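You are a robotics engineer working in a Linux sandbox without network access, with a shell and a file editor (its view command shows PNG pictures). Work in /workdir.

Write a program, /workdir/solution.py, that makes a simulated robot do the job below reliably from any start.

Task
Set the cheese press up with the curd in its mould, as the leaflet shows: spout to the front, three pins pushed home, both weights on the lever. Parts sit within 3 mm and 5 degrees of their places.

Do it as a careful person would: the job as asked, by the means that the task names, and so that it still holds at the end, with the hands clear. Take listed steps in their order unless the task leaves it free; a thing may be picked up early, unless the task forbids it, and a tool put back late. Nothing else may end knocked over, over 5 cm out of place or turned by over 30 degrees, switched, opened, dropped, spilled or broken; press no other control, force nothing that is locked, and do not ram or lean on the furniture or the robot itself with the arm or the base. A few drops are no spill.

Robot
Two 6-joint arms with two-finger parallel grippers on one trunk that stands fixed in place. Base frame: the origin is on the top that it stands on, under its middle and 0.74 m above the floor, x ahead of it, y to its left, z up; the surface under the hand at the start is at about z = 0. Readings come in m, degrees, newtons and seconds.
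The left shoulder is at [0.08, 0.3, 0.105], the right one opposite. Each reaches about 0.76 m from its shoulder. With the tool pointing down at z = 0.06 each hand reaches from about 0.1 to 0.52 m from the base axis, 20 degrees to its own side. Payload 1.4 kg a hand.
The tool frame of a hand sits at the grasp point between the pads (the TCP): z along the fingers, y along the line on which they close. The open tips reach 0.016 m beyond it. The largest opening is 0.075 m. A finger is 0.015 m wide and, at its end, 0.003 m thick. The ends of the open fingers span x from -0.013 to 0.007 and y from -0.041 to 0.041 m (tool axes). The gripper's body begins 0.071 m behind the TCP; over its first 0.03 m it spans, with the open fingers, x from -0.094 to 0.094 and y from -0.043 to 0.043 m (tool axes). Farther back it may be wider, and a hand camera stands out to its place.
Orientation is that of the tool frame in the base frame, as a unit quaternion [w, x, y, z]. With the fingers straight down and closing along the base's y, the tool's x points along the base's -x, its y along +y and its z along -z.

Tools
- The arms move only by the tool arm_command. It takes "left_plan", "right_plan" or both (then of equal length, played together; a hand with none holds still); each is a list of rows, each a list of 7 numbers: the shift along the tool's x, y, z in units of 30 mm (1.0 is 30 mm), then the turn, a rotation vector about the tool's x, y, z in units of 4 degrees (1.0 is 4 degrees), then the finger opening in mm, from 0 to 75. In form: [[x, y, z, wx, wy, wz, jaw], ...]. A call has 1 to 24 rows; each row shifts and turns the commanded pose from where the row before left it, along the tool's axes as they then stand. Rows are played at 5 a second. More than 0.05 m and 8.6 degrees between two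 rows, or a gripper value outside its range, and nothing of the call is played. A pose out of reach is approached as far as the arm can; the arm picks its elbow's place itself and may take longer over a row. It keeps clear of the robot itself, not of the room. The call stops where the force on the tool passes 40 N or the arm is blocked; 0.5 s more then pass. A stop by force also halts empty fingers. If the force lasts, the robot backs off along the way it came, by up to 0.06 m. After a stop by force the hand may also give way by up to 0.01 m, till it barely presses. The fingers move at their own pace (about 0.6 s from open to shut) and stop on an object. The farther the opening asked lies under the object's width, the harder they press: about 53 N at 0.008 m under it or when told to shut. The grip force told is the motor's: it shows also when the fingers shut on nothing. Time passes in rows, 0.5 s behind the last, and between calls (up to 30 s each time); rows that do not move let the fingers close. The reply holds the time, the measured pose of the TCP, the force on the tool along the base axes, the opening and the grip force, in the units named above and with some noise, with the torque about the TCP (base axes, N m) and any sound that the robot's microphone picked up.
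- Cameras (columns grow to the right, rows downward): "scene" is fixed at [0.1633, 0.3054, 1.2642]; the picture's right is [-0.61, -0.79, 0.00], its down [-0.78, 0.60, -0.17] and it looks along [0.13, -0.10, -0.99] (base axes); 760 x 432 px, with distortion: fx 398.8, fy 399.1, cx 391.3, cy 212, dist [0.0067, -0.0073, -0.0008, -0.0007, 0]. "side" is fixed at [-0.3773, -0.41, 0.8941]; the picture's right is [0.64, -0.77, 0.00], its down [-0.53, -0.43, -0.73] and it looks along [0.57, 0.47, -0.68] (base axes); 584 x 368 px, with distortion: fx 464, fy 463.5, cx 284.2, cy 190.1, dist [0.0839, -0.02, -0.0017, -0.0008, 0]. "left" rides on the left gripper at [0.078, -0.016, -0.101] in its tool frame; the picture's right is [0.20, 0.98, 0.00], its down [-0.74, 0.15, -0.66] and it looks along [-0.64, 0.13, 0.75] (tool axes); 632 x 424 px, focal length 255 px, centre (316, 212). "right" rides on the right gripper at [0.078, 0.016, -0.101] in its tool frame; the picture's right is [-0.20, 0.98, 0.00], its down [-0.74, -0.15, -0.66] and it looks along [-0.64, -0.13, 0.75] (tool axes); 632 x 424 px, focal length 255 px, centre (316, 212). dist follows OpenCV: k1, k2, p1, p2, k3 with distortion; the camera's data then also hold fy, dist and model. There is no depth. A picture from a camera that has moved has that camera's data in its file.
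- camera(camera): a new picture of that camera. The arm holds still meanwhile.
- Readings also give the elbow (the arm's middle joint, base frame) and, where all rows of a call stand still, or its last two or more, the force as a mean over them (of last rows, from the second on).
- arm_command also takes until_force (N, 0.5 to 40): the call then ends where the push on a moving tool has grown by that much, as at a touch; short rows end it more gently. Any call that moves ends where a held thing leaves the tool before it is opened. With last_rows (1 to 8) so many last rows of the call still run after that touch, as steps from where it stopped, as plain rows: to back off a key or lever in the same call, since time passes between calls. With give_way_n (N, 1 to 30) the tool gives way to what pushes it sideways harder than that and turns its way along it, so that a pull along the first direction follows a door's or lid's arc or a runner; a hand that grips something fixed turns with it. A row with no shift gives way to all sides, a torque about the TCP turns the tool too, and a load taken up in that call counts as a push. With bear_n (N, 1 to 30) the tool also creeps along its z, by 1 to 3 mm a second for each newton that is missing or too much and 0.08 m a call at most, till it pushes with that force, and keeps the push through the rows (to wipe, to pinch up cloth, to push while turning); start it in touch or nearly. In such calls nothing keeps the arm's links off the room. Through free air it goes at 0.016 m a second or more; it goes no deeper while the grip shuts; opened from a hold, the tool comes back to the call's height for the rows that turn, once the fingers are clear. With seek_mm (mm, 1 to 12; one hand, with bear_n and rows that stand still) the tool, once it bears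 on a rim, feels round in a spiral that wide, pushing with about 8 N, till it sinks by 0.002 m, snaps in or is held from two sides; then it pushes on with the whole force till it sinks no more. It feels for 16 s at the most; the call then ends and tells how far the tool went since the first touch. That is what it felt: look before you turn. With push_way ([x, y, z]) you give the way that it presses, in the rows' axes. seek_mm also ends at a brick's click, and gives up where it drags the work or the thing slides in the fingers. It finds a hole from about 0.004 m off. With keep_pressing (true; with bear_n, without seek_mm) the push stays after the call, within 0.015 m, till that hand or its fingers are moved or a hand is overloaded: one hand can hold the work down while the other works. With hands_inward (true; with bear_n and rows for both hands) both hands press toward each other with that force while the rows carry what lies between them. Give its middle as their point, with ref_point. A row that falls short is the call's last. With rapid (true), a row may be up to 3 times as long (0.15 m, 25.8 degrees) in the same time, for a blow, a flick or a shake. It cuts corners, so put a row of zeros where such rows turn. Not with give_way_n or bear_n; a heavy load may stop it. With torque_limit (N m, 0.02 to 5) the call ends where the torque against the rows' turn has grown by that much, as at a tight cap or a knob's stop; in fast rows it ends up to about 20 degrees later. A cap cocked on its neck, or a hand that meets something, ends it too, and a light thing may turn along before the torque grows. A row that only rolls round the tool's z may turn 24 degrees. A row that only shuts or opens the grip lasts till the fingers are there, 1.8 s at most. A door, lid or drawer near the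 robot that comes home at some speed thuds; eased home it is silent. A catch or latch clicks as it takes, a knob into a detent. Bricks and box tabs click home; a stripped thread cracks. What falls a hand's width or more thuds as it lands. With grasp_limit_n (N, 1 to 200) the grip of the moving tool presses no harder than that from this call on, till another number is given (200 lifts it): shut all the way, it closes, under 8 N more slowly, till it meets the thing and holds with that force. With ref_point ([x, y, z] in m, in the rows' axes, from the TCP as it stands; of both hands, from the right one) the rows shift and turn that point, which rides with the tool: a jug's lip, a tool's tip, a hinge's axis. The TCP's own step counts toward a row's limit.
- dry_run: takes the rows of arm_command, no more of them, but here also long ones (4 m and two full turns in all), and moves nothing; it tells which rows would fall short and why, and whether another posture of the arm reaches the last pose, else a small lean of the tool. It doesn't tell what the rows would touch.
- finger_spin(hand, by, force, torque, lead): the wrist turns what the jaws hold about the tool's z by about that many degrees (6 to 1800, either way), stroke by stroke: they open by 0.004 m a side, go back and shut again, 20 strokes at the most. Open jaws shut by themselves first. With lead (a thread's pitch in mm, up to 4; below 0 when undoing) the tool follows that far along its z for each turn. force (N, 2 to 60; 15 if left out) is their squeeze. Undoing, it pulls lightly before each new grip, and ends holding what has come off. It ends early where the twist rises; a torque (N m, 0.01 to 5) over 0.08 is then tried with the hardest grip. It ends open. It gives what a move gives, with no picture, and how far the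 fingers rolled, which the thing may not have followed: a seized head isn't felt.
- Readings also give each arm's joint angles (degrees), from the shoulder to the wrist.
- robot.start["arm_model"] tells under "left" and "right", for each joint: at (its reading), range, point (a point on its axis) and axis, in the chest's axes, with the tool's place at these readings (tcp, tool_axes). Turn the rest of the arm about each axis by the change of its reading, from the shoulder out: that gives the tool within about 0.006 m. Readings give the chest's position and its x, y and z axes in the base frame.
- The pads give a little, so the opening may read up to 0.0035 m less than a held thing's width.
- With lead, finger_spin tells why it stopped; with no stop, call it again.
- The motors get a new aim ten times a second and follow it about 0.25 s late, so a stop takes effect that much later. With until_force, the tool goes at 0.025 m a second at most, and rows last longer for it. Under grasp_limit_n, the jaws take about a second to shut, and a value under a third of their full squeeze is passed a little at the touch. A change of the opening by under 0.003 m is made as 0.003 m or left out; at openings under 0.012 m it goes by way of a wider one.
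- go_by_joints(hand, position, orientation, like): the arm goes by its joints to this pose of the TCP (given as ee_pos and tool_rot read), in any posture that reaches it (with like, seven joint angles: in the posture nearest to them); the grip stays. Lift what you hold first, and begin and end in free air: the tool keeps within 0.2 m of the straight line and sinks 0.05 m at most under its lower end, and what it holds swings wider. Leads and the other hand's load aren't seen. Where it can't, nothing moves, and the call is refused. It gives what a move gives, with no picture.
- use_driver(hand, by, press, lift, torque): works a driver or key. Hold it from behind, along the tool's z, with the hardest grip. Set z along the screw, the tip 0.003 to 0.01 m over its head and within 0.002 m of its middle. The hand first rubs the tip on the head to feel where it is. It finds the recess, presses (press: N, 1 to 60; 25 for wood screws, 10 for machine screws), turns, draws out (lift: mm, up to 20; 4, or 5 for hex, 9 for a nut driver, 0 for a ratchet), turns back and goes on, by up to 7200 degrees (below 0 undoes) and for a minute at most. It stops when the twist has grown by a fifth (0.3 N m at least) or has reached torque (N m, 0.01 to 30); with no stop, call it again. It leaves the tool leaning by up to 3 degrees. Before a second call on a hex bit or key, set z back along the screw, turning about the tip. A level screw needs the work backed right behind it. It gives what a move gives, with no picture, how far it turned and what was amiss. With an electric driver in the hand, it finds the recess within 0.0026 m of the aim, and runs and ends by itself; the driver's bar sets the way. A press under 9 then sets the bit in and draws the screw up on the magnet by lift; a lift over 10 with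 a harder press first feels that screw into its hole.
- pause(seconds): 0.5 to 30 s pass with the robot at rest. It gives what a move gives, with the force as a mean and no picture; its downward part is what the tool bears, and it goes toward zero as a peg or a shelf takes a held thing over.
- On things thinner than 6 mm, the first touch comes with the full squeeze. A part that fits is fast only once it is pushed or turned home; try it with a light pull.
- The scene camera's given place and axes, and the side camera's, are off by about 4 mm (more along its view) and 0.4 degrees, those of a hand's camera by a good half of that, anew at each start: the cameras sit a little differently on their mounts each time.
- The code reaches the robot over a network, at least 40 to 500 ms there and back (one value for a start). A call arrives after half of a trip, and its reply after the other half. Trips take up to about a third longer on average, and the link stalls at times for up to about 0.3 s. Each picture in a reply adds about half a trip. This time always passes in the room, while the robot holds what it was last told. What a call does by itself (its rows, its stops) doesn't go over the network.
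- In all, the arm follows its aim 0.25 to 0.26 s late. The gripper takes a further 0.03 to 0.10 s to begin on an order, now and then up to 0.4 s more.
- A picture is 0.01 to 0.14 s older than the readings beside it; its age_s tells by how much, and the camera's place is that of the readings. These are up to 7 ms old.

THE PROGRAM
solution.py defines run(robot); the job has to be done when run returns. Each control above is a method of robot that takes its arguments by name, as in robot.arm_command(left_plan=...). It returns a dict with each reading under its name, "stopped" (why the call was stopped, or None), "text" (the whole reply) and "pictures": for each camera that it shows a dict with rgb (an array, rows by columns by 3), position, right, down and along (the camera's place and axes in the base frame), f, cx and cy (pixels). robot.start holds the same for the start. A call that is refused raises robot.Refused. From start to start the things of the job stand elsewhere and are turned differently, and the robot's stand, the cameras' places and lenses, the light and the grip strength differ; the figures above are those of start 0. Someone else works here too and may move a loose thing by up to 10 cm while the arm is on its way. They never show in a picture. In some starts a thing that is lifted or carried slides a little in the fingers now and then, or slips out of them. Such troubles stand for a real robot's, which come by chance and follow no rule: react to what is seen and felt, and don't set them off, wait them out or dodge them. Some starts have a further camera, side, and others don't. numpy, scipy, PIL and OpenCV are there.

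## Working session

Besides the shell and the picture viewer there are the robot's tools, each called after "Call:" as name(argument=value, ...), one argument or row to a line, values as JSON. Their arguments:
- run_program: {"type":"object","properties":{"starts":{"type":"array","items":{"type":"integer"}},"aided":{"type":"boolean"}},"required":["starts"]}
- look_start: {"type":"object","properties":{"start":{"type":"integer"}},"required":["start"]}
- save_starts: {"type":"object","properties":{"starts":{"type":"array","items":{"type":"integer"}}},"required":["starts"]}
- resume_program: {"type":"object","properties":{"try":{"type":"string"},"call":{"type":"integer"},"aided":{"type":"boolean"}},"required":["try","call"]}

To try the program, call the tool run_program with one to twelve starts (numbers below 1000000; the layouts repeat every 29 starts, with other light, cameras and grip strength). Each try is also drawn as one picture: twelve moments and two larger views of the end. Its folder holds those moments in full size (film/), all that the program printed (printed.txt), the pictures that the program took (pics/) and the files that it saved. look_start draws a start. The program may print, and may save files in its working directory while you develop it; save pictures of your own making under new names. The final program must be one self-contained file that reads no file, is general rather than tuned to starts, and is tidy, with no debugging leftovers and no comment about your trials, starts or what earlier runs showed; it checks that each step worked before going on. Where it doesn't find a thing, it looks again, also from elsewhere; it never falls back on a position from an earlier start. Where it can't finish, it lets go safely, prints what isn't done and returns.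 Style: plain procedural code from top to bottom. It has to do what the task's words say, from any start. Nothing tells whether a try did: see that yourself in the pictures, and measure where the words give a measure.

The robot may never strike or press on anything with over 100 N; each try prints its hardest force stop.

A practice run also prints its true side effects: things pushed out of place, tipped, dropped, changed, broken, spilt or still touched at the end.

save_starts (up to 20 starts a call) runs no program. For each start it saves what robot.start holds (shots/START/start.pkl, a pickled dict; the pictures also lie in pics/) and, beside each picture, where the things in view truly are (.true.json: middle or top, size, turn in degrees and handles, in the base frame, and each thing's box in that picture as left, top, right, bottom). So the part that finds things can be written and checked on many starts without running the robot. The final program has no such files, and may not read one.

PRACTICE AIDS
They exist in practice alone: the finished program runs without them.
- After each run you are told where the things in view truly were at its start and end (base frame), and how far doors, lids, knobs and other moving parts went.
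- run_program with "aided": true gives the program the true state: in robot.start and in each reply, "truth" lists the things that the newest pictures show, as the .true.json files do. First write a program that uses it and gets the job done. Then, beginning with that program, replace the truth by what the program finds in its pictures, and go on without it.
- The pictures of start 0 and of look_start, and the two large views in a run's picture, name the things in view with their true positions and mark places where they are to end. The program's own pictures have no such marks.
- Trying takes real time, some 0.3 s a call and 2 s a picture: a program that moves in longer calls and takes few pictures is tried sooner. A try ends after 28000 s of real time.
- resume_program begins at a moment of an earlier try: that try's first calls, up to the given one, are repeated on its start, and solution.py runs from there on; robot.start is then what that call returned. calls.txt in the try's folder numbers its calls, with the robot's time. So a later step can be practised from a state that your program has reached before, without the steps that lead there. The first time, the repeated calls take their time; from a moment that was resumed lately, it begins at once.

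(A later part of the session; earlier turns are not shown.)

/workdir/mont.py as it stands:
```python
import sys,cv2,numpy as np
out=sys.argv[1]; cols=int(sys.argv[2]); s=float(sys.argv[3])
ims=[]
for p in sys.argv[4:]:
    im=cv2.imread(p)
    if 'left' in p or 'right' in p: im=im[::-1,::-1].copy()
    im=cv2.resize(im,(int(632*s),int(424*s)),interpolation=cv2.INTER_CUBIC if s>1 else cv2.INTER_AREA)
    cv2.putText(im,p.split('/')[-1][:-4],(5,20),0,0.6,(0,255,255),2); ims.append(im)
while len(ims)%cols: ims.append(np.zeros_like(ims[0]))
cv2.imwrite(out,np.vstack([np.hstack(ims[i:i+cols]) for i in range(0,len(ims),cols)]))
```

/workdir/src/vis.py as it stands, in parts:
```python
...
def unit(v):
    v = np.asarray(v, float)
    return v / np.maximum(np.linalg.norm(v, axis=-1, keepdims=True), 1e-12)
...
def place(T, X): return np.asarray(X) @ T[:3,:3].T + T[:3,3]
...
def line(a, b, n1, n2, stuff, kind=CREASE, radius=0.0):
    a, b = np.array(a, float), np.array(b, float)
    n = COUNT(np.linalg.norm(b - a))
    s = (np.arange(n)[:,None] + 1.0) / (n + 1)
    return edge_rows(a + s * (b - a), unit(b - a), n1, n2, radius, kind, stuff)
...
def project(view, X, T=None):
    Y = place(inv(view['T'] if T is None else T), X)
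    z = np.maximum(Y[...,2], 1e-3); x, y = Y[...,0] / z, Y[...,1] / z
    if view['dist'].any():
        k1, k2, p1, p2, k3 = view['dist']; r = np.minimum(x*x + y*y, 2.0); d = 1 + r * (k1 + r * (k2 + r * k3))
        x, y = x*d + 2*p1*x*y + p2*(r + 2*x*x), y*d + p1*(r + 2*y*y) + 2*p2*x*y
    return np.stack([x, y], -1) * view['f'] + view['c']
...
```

View /workdir/v/a.png

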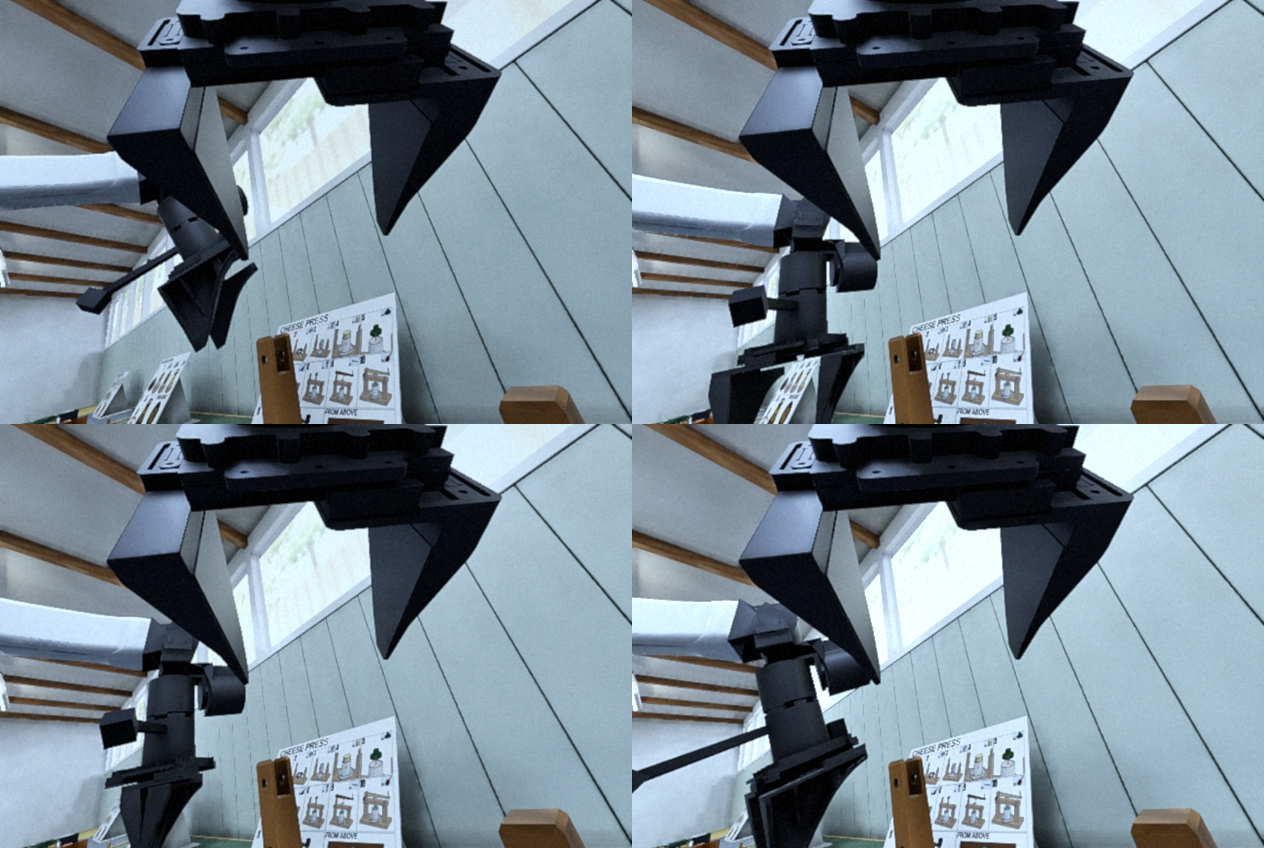

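View /workdir/v/b.png

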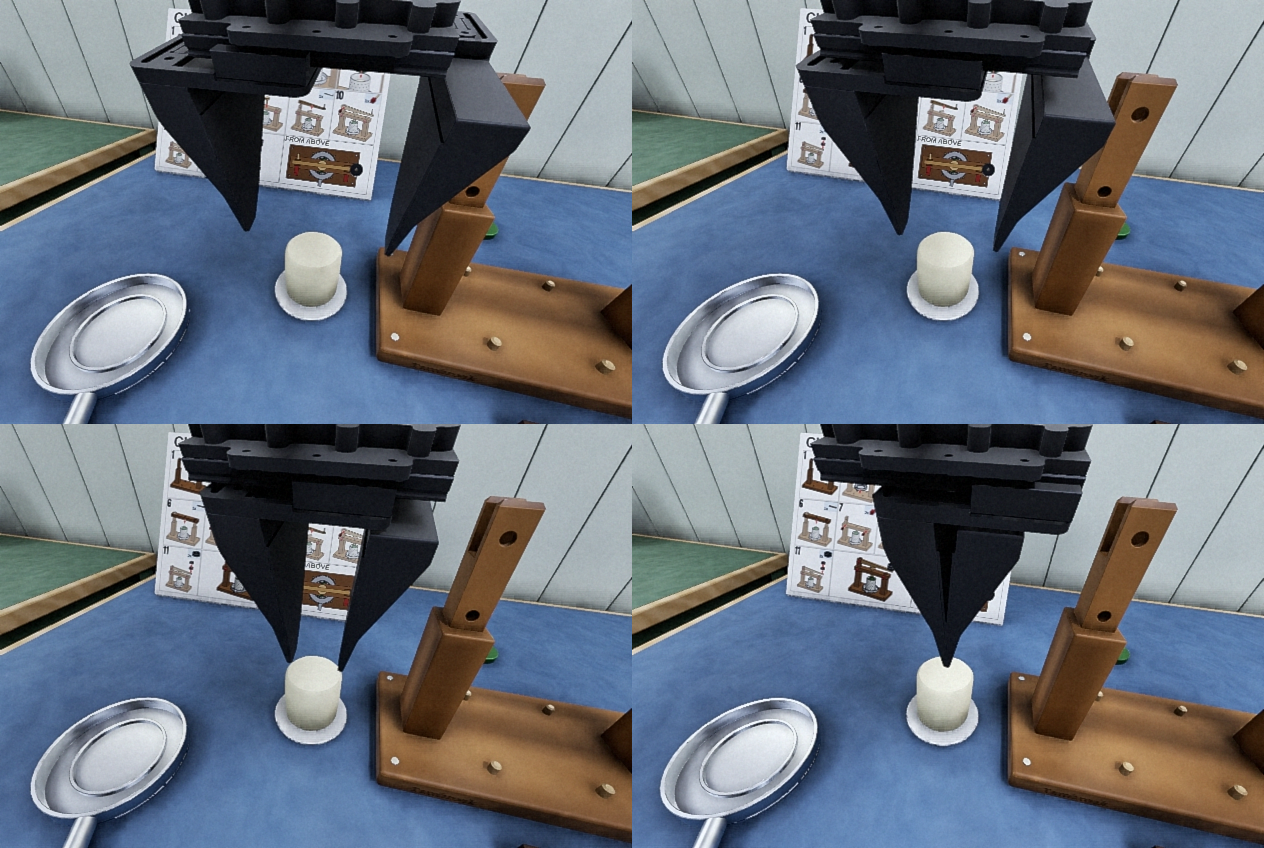

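```bash
cd /workdir; cat > g2.py <<'E'
import pickle,cv2,numpy as np
exec(open('src/vis.py').read()+open('src/shapes.py').read()+open('src/arm.py').read())
np.set_printoptions(precision=1,suppress=True)
out,own=pickle.load(open('runs/006_start8/log.pkl','rb'))
M=own[0][3]; print(own[0][2][:3,3]*1e3,M[:3,3]*1e3)
def tri(s,obs):
    A=[];b=[]
    for g,(u,v) in obs:
        d=unit(M[:3,:3]@np.array([(631-u-315.5)/255,(423-v-211.5)/255,1])); o=M[:3,3]-(0,s*g/2000,0)
        P=np.eye(3)-np.outer(d,d);A.append(P);b.append(P@o)
    return np.linalg.lstsq(np.vstack(A),np.concatenate(b),rcond=None)[0]*1e3
print('A',tri(-1,[(75,(530,126)),(50,(482,121)),(25,(437,117)),(0,(390,111))]))
print('B',tri(-1,[(75,(458,121)),(50,(414,117)),(25,(370,114))]))
print('C',tri(-1,[(75,(490,60)),(50,(457,58))]))
print('tip',tri(-1,[(75,(388,254)),(50,(365,251)),(25,(342,247)),(0,(316,243))]))
print('E',tri(1,[(75,(131,63)),(50,(166,65)),(25,(202,67))]))
print('F',tri(1,[(75,(160,115)),(50,(192,116)),(25,(222,118)),(0,(256,120))]))
print('tip',tri(1,[(75,(247,231)),(50,(271,235)),(25,(292,239)),(0,(314,243))]))
cr=[]
for rgb,g,_,_ in own[::3]:
    im=(255*(rgb[::-1,::-1,::-1]/255.)**0.5).astype(np.uint8)[0:270,110:550]
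    cr.append(cv2.resize(im,None,fx=2,fy=2,interpolation=cv2.INTER_CUBIC))
cv2.imwrite('v/a.png',np.vstack(cr))
E
python3 g2.py
```

```text
[  78.7  -15.6 -100.7] [  81.3  -15.6 -101.3]
A [  7.5 -22.8 -64.2]
B [  6.9  -4.6 -62.9]
C [-43.1 -23.6 -64. ]
tip [ 6.3 -1.2 11.9]
E [  5.   23.5 -70.7]
F [  5.   21.5 -54. ]
tip [ 6.8  0.1 11.8]
```

View /workdir/v/a.png

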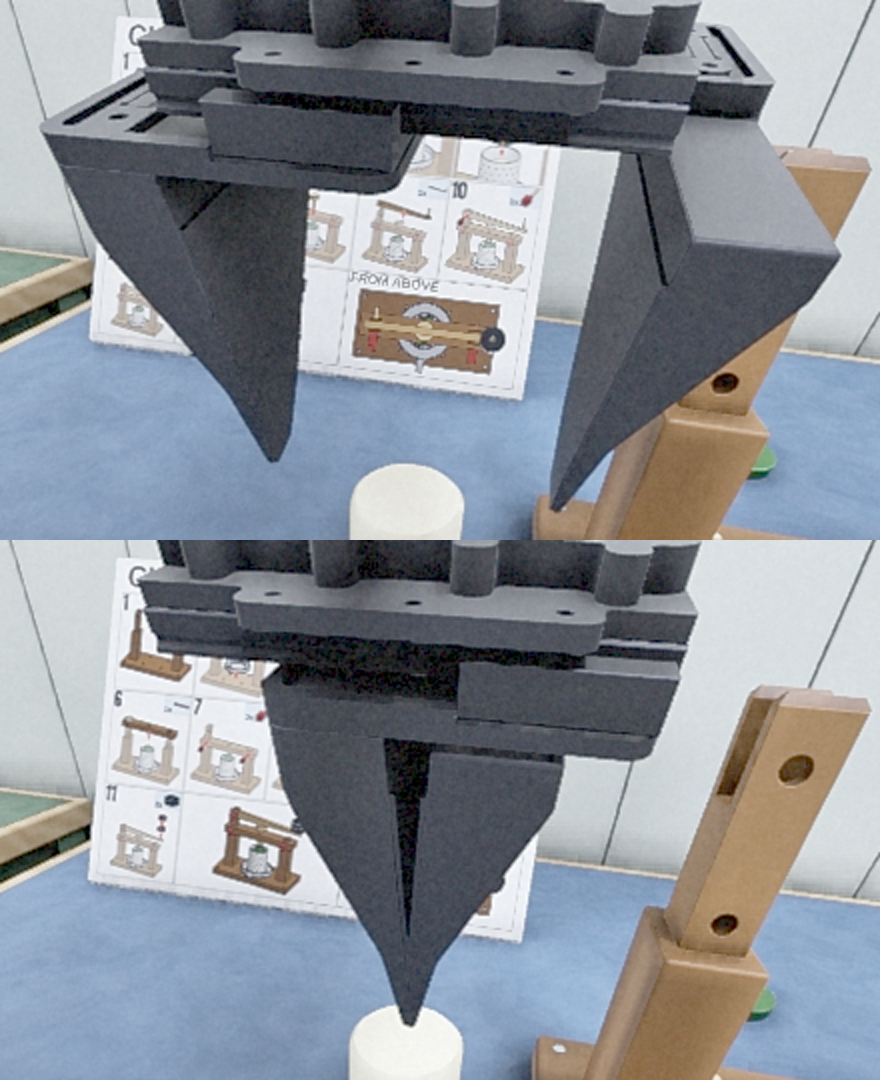

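```bash
cd /workdir; export OMP_NUM_THREADS=1; cat > g3.py <<'E'
import pickle,cv2,numpy as np
exec(open('src/vis.py').read()+open('src/shapes.py').read()+open('src/arm.py').read())
np.set_printoptions(precision=2,suppress=True,linewidth=150)
out,own=pickle.load(open('runs/006_start8/log.pkl','rb'))
M=own[0][3]
def back(u,v,axis,val,ox=110):
    u=u/2+ox-0.25; v=v/2-0.25
    d=M[:3,:3]@np.array([(631-u-315.5)/255,(423-v-211.5)/255,1]); o=M[:3,3]
    return (o+d*(val-o[axis])/d[axis])*1e3
for n,(u,v) in dict(tipL=(404,1026-540),tipR=(416,1026-540),kneeR=(437,962-540),kneeL=(382,960-540),FR=(555,810-540),FL=(292,818-540),A=(562,758-540),V=(409,935-540),inL=(396,797-540),inR=(424,797-540)).items(): print(n,back(u,v,0,0.007))
for n,(u,v) in dict(a=(279,461),b=(291,437),c=(297,330),d=(305,195)).items(): print(n,back(u,v,1,0.0375),back(u,v,1,0.0415))
for n,(u,v) in dict(a=(551,510),b=(551,485),c=(580,340),d=(620,153)).items(): print(n,back(u,v,1,-0.0375),back(u,v,1,-0.0415))
# outside view: overlay grid in tool frame
ims=[]
for v,F,g in out:
    im=cv2.resize((255*(v['rgb'][...,::-1]/255.)**0.5).astype(np.uint8),None,fx=3,fy=3,interpolation=cv2.INTER_CUBIC)
    T=F[6]
    def L(a,b,c=(0,255,0),T=T):
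        p=project(v,place(T,np.array([a,b])*1e-3)); cv2.line(im,tuple((p[0]*3+1).astype(int)),tuple((p[1]*3+1).astype(int)),c,1,cv2.LINE_AA)
    for s in(1,-1):
        y=s*g*500
        L((7,y,16),(7,y+s*23,-60));L((-2,y,16),(-90,y+s*5,-65));L((7,y,16),(7,y,-70))
        L((-94,s*43,-71),(6,s*43,-71),(0,0,255));L((-94,s*43,-101),(6,s*43,-101),(0,0,255))
    for z in(-71,-101):
        L((-94,43,z),(-94,-43,z),(0,0,255));L((6,43,z),(6,-43,z),(0,0,255))
    L((-44,0,-71),(-44,0,-166),(255,0,0));L((78,-16,-101),(78,-16,-130),(255,0,255))
    for k in range(2,5):
        L(F[k][:3,3]*1e3,F[k+1][:3,3]*1e3,(255,255,0),np.eye(4))
    ims.append(im[::-1,::-1][450:1272,120:900])
cv2.imwrite('v/a.png',cv2.resize(np.vstack([np.hstack(ims[:2]),np.hstack(ims[2:])]),None,fx=0.7,fy=0.7,interpolation=cv2.INTER_AREA))
E
python3 g3.py
```

```text
tipL [ 7.    1.66 11.97]
tipR [ 7.   -1.59 10.98]
kneeR [  7.    -6.13 -15.74]
kneeL [  7.     6.58 -13.45]
FR [  7.   -23.43 -56.35]
FL [  7.    21.8  -48.82]
A [  7.   -22.65 -64.83]
V [  7.     0.23 -23.02]
inL [  7.     2.36 -55.44]
inR [  7.    -2.36 -56.02]
a [ 5.57 37.5  12.57] [-0.13 41.5  21.15]
b [-3.6  37.5  13.01] [-10.    41.5   21.62]
c [-20.95  37.5  -12.49] [-28.65  41.5   -5.79]
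d [-40.56  37.5  -40.79] [-49.74  41.5  -36.23]
a [  4.07 -37.5   15.65] [-10.03 -41.5   37.01]
b [ -4.85 -37.5   16.83] [-20.58 -41.5   38.41]
c [-27.96 -37.5  -16.06] [-47.92 -41.5   -0.48]
d [-49.87 -37.5  -53.49] [-73.82 -41.5  -44.75]
```

View /workdir/v/a.png

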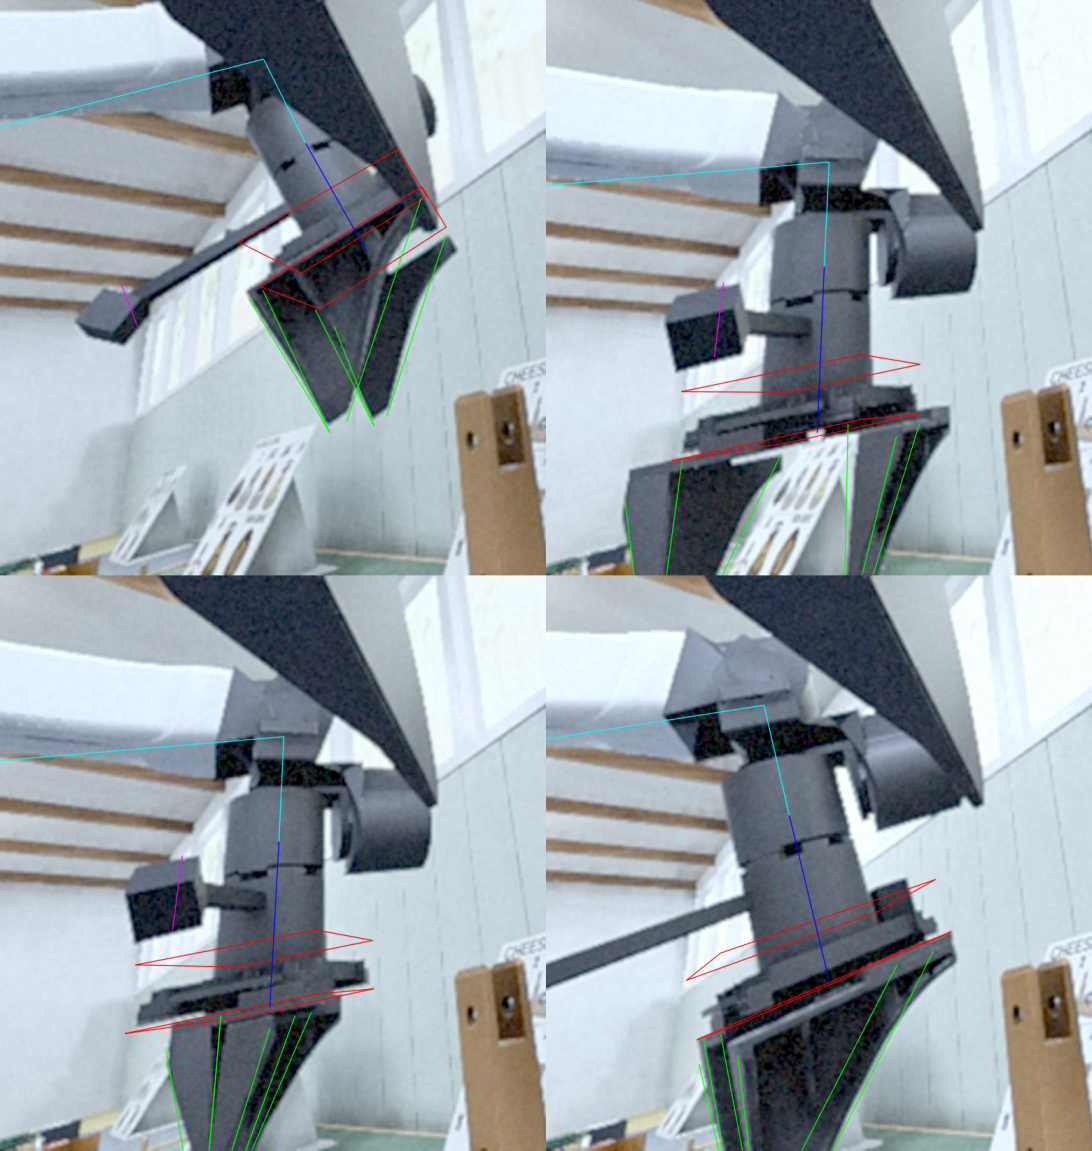

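```bash
cd /workdir
cat > g4.py <<'E'
import pickle,json,numpy as np
np.set_printoptions(precision=3,suppress=True,linewidth=170)
for s in range(29):
    st=pickle.load(open(f'shots/{s}/start.pkl','rb'))
    tr=json.load(open(f'shots/{s}/pics/000_scene.true.json'))
    tr=tr if isinstance(tr,list) else tr.get('things',tr)
    d={t['name']:t for t in tr}
    print(s,np.array(st['left_ee_pos']),np.array(st['right_ee_pos']),np.array(d['plunger stand']['centre'][:2]) if 'plunger stand' in d else None,list(st['pictures']),np.array(st['pictures']['scene']['position']),len(tr))
print(tr[0]); print([ (j['range']) for j in st['arm_model']['left']['joints']] if 'joints' in st['arm_model']['left'] else st['arm_model']['left'])
E
python3 g4.py; python3 mont.py v/a.png 2 0.8 shots/10/pics/000_left.png shots/12/pics/000_left.png shots/20/pics/000_left.png shots/7/pics/000_left.png
```

```text
0 [0.398 0.298 0.131] [ 0.398 -0.298  0.131] [0.233 0.135] ['scene', 'right', 'left', 'side'] [0.163 0.305 1.264] 15
1 [0.399 0.298 0.129] [ 0.196 -0.523  0.131] [ 0.233 -0.165] ['scene', 'right', 'left', 'side'] [0.029 0.1   1.231] 15
2 [0.399 0.298 0.12 ] [ 0.159 -0.539  0.131] [ 0.233 -0.265] ['scene', 'right', 'left', 'side'] [-0.     0.121  1.237] 15
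3 [0.397 0.298 0.134] [ 0.397 -0.298  0.13 ] [0.233 0.035] ['scene', 'right', 'left', 'side'] [-0.037  0.158  1.197] 15
4 [0.399 0.297 0.11 ] [ 0.398 -0.298  0.131] [0.233 0.085] ['scene', 'right', 'left', 'side'] [0.187 0.551 1.222] 15
5 [0.398 0.299 0.132] [ 0.398 -0.298  0.131] [0.233 0.135] ['scene', 'right', 'left', 'side'] [-0.12   0.412  1.227] 15
6 [0.399 0.299 0.133] [ 0.399 -0.298  0.131] [0.233 0.135] ['scene', 'right', 'left', 'side'] [ 0.343 -0.04   1.191] 15
7 [0.398 0.299 0.132] [ 0.399 -0.298  0.131] [0.233 0.185] ['scene', 'right', 'left', 'side'] [0.012 0.283 1.163] 15
8 [0.4   0.298 0.113] [ 0.4   -0.298  0.131] [0.233 0.035] ['scene', 'right', 'left', 'side'] [-0.098  0.203  1.19 ] 15
9 [0.398 0.299 0.127] [ 0.399 -0.298  0.131] [0.233 0.135] ['scene', 'right', 'left', 'side'] [-0.051  0.08   1.251] 15
10 [0.4   0.299 0.118] [ 0.399 -0.298  0.131] [0.233 0.235] ['scene', 'right', 'left', 'side'] [-0.087  0.284  1.198] 15
11 [0.398 0.298 0.131] [ 0.398 -0.298  0.131] [ 0.233 -0.065] ['scene', 'right', 'left', 'side'] [-0.072 -0.178  1.292] 15
12 [0.399 0.299 0.131] [ 0.399 -0.298  0.131] [0.233 0.235] ['scene', 'right', 'left', 'side'] [0.015 0.269 1.235] 15
13 [0.398 0.3   0.132] [ 0.399 -0.298  0.131] [0.233 0.135] ['scene', 'right', 'left', 'side'] [-0.091 -0.021  1.196] 15
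14 [0.399 0.298 0.128] [ 0.4   -0.298  0.13 ] [ 0.233 -0.065] ['scene', 'right', 'left', 'side'] [ 0.433 -0.062  1.295] 15
15 [0.397 0.298 0.126] [ 0.399 -0.298  0.121] [0.233 0.135] ['scene', 'right', 'left', 'side'] [0.215 0.056 1.267] 15
16 [0.399 0.298 0.121] [ 0.398 -0.298  0.131] [0.233 0.035] ['scene', 'right', 'left', 'side'] [0.197 0.319 1.139] 15
17 [0.4   0.298 0.113] [ 0.399 -0.298  0.131] [0.233 0.085] ['scene', 'right', 'left', 'side'] [0.403 0.114 1.248] 15
18 [0.398 0.299 0.134] [ 0.397 -0.298  0.132] [0.233 0.135] ['scene', 'right', 'left', 'side'] [ 0.538 -0.081  1.175] 15
19 [0.399 0.297 0.117] [ 0.398 -0.298  0.131] [0.233 0.101] ['scene', 'right', 'left', 'side'] [ 0.27  -0.045  1.273] 15
20 [0.398 0.299 0.131] [ 0.399 -0.298  0.131] [0.233 0.235] ['scene', 'right', 'left', 'side'] [0.08 0.23 1.25] 15
21 [0.398 0.298 0.131] [ 0.399 -0.298  0.131] [ 0.233 -0.065] ['scene', 'right', 'left', 'side'] [ 0.408 -0.047  1.272] 15
22 [0.397 0.299 0.132] [ 0.398 -0.298  0.131] [0.233 0.235] ['scene', 'right', 'left', 'side'] [0.512 0.31  1.239] 15
23 [0.399 0.299 0.123] [ 0.399 -0.298  0.131] [0.233 0.235] ['scene', 'right', 'left', 'side'] [-0.124  0.308  1.206] 15
24 [0.397 0.3   0.132] [ 0.158 -0.539  0.131] [ 0.222 -0.173] ['scene', 'right', 'left', 'side'] [ 0.324 -0.058  1.275] 15
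25 [0.398 0.298 0.131] [ 0.398 -0.298  0.131] [0.233 0.035] ['scene', 'right', 'left', 'side'] [0.021 0.167 1.181] 15
26 [0.397 0.299 0.132] [ 0.399 -0.298  0.131] [0.233 0.135] ['scene', 'right', 'left', 'side'] [0.204 0.043 1.254] 15
27 [0.399 0.299 0.118] [ 0.397 -0.298  0.131] [0.233 0.185] ['scene', 'right', 'left', 'side'] [0.616 0.147 1.161] 15
28 [0.399 0.298 0.123] [ 0.398 -0.298  0.131] [ 0.233 -0.065] ['scene', 'right', 'left', 'side'] [0.389 0.324 1.199] 15
{'name': 'steel whey tray', 'centre': [0.256, 0.314, 0.009], 'size': [0.112, 0.138, 0.018], 'yaw': -39.0, 'tilt': 0, 'foot_top_z': [0.0, 0.018], 'box': [416, 262, 449, 307]}
{'at': [0.22, 24.64, 0.0, 74.84, 80.26, 89.73, 0.31], 'range': [[-148.0, 173.0], [-88.0, 118.0], [0.0, 0.0], [2.0, 175.0], [-88.0, 88.0], [2.0, 178.0], [-118.0, 118.0]], 'point': [[0.06, 0.3, -0.0409], [0.08, 0.2999, 0.0], [0.08, 0.2999, 0.0], [0.1901, 0.2995, 0.24], [0.4416, 0.2985, 0.2588], [0.4815, 0.2984, 0.185], [0.4421, 0.2984, 0.1495]], 'axis': [[0.0, 0.0, -1.0], [0.0038, 1.0, 0.0], [0.0, 0.0, 0.0], [0.0038, 1.0, 0.0], [0.0038, 1.0, 0.0], [1.0, -0.0038, 0.0046], [-0.0046, 0.0047, 1.0]], 'slides': [False, False, False, False, False, False, False], 'tcp': [0.3987, 0.2977, 0.0183], 'tool_axes': [[-1.0, -0.0016, -0.0046], [-0.0016, 1.0, -0.0047], [0.0046, -0.0047, -1.0]]}
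```

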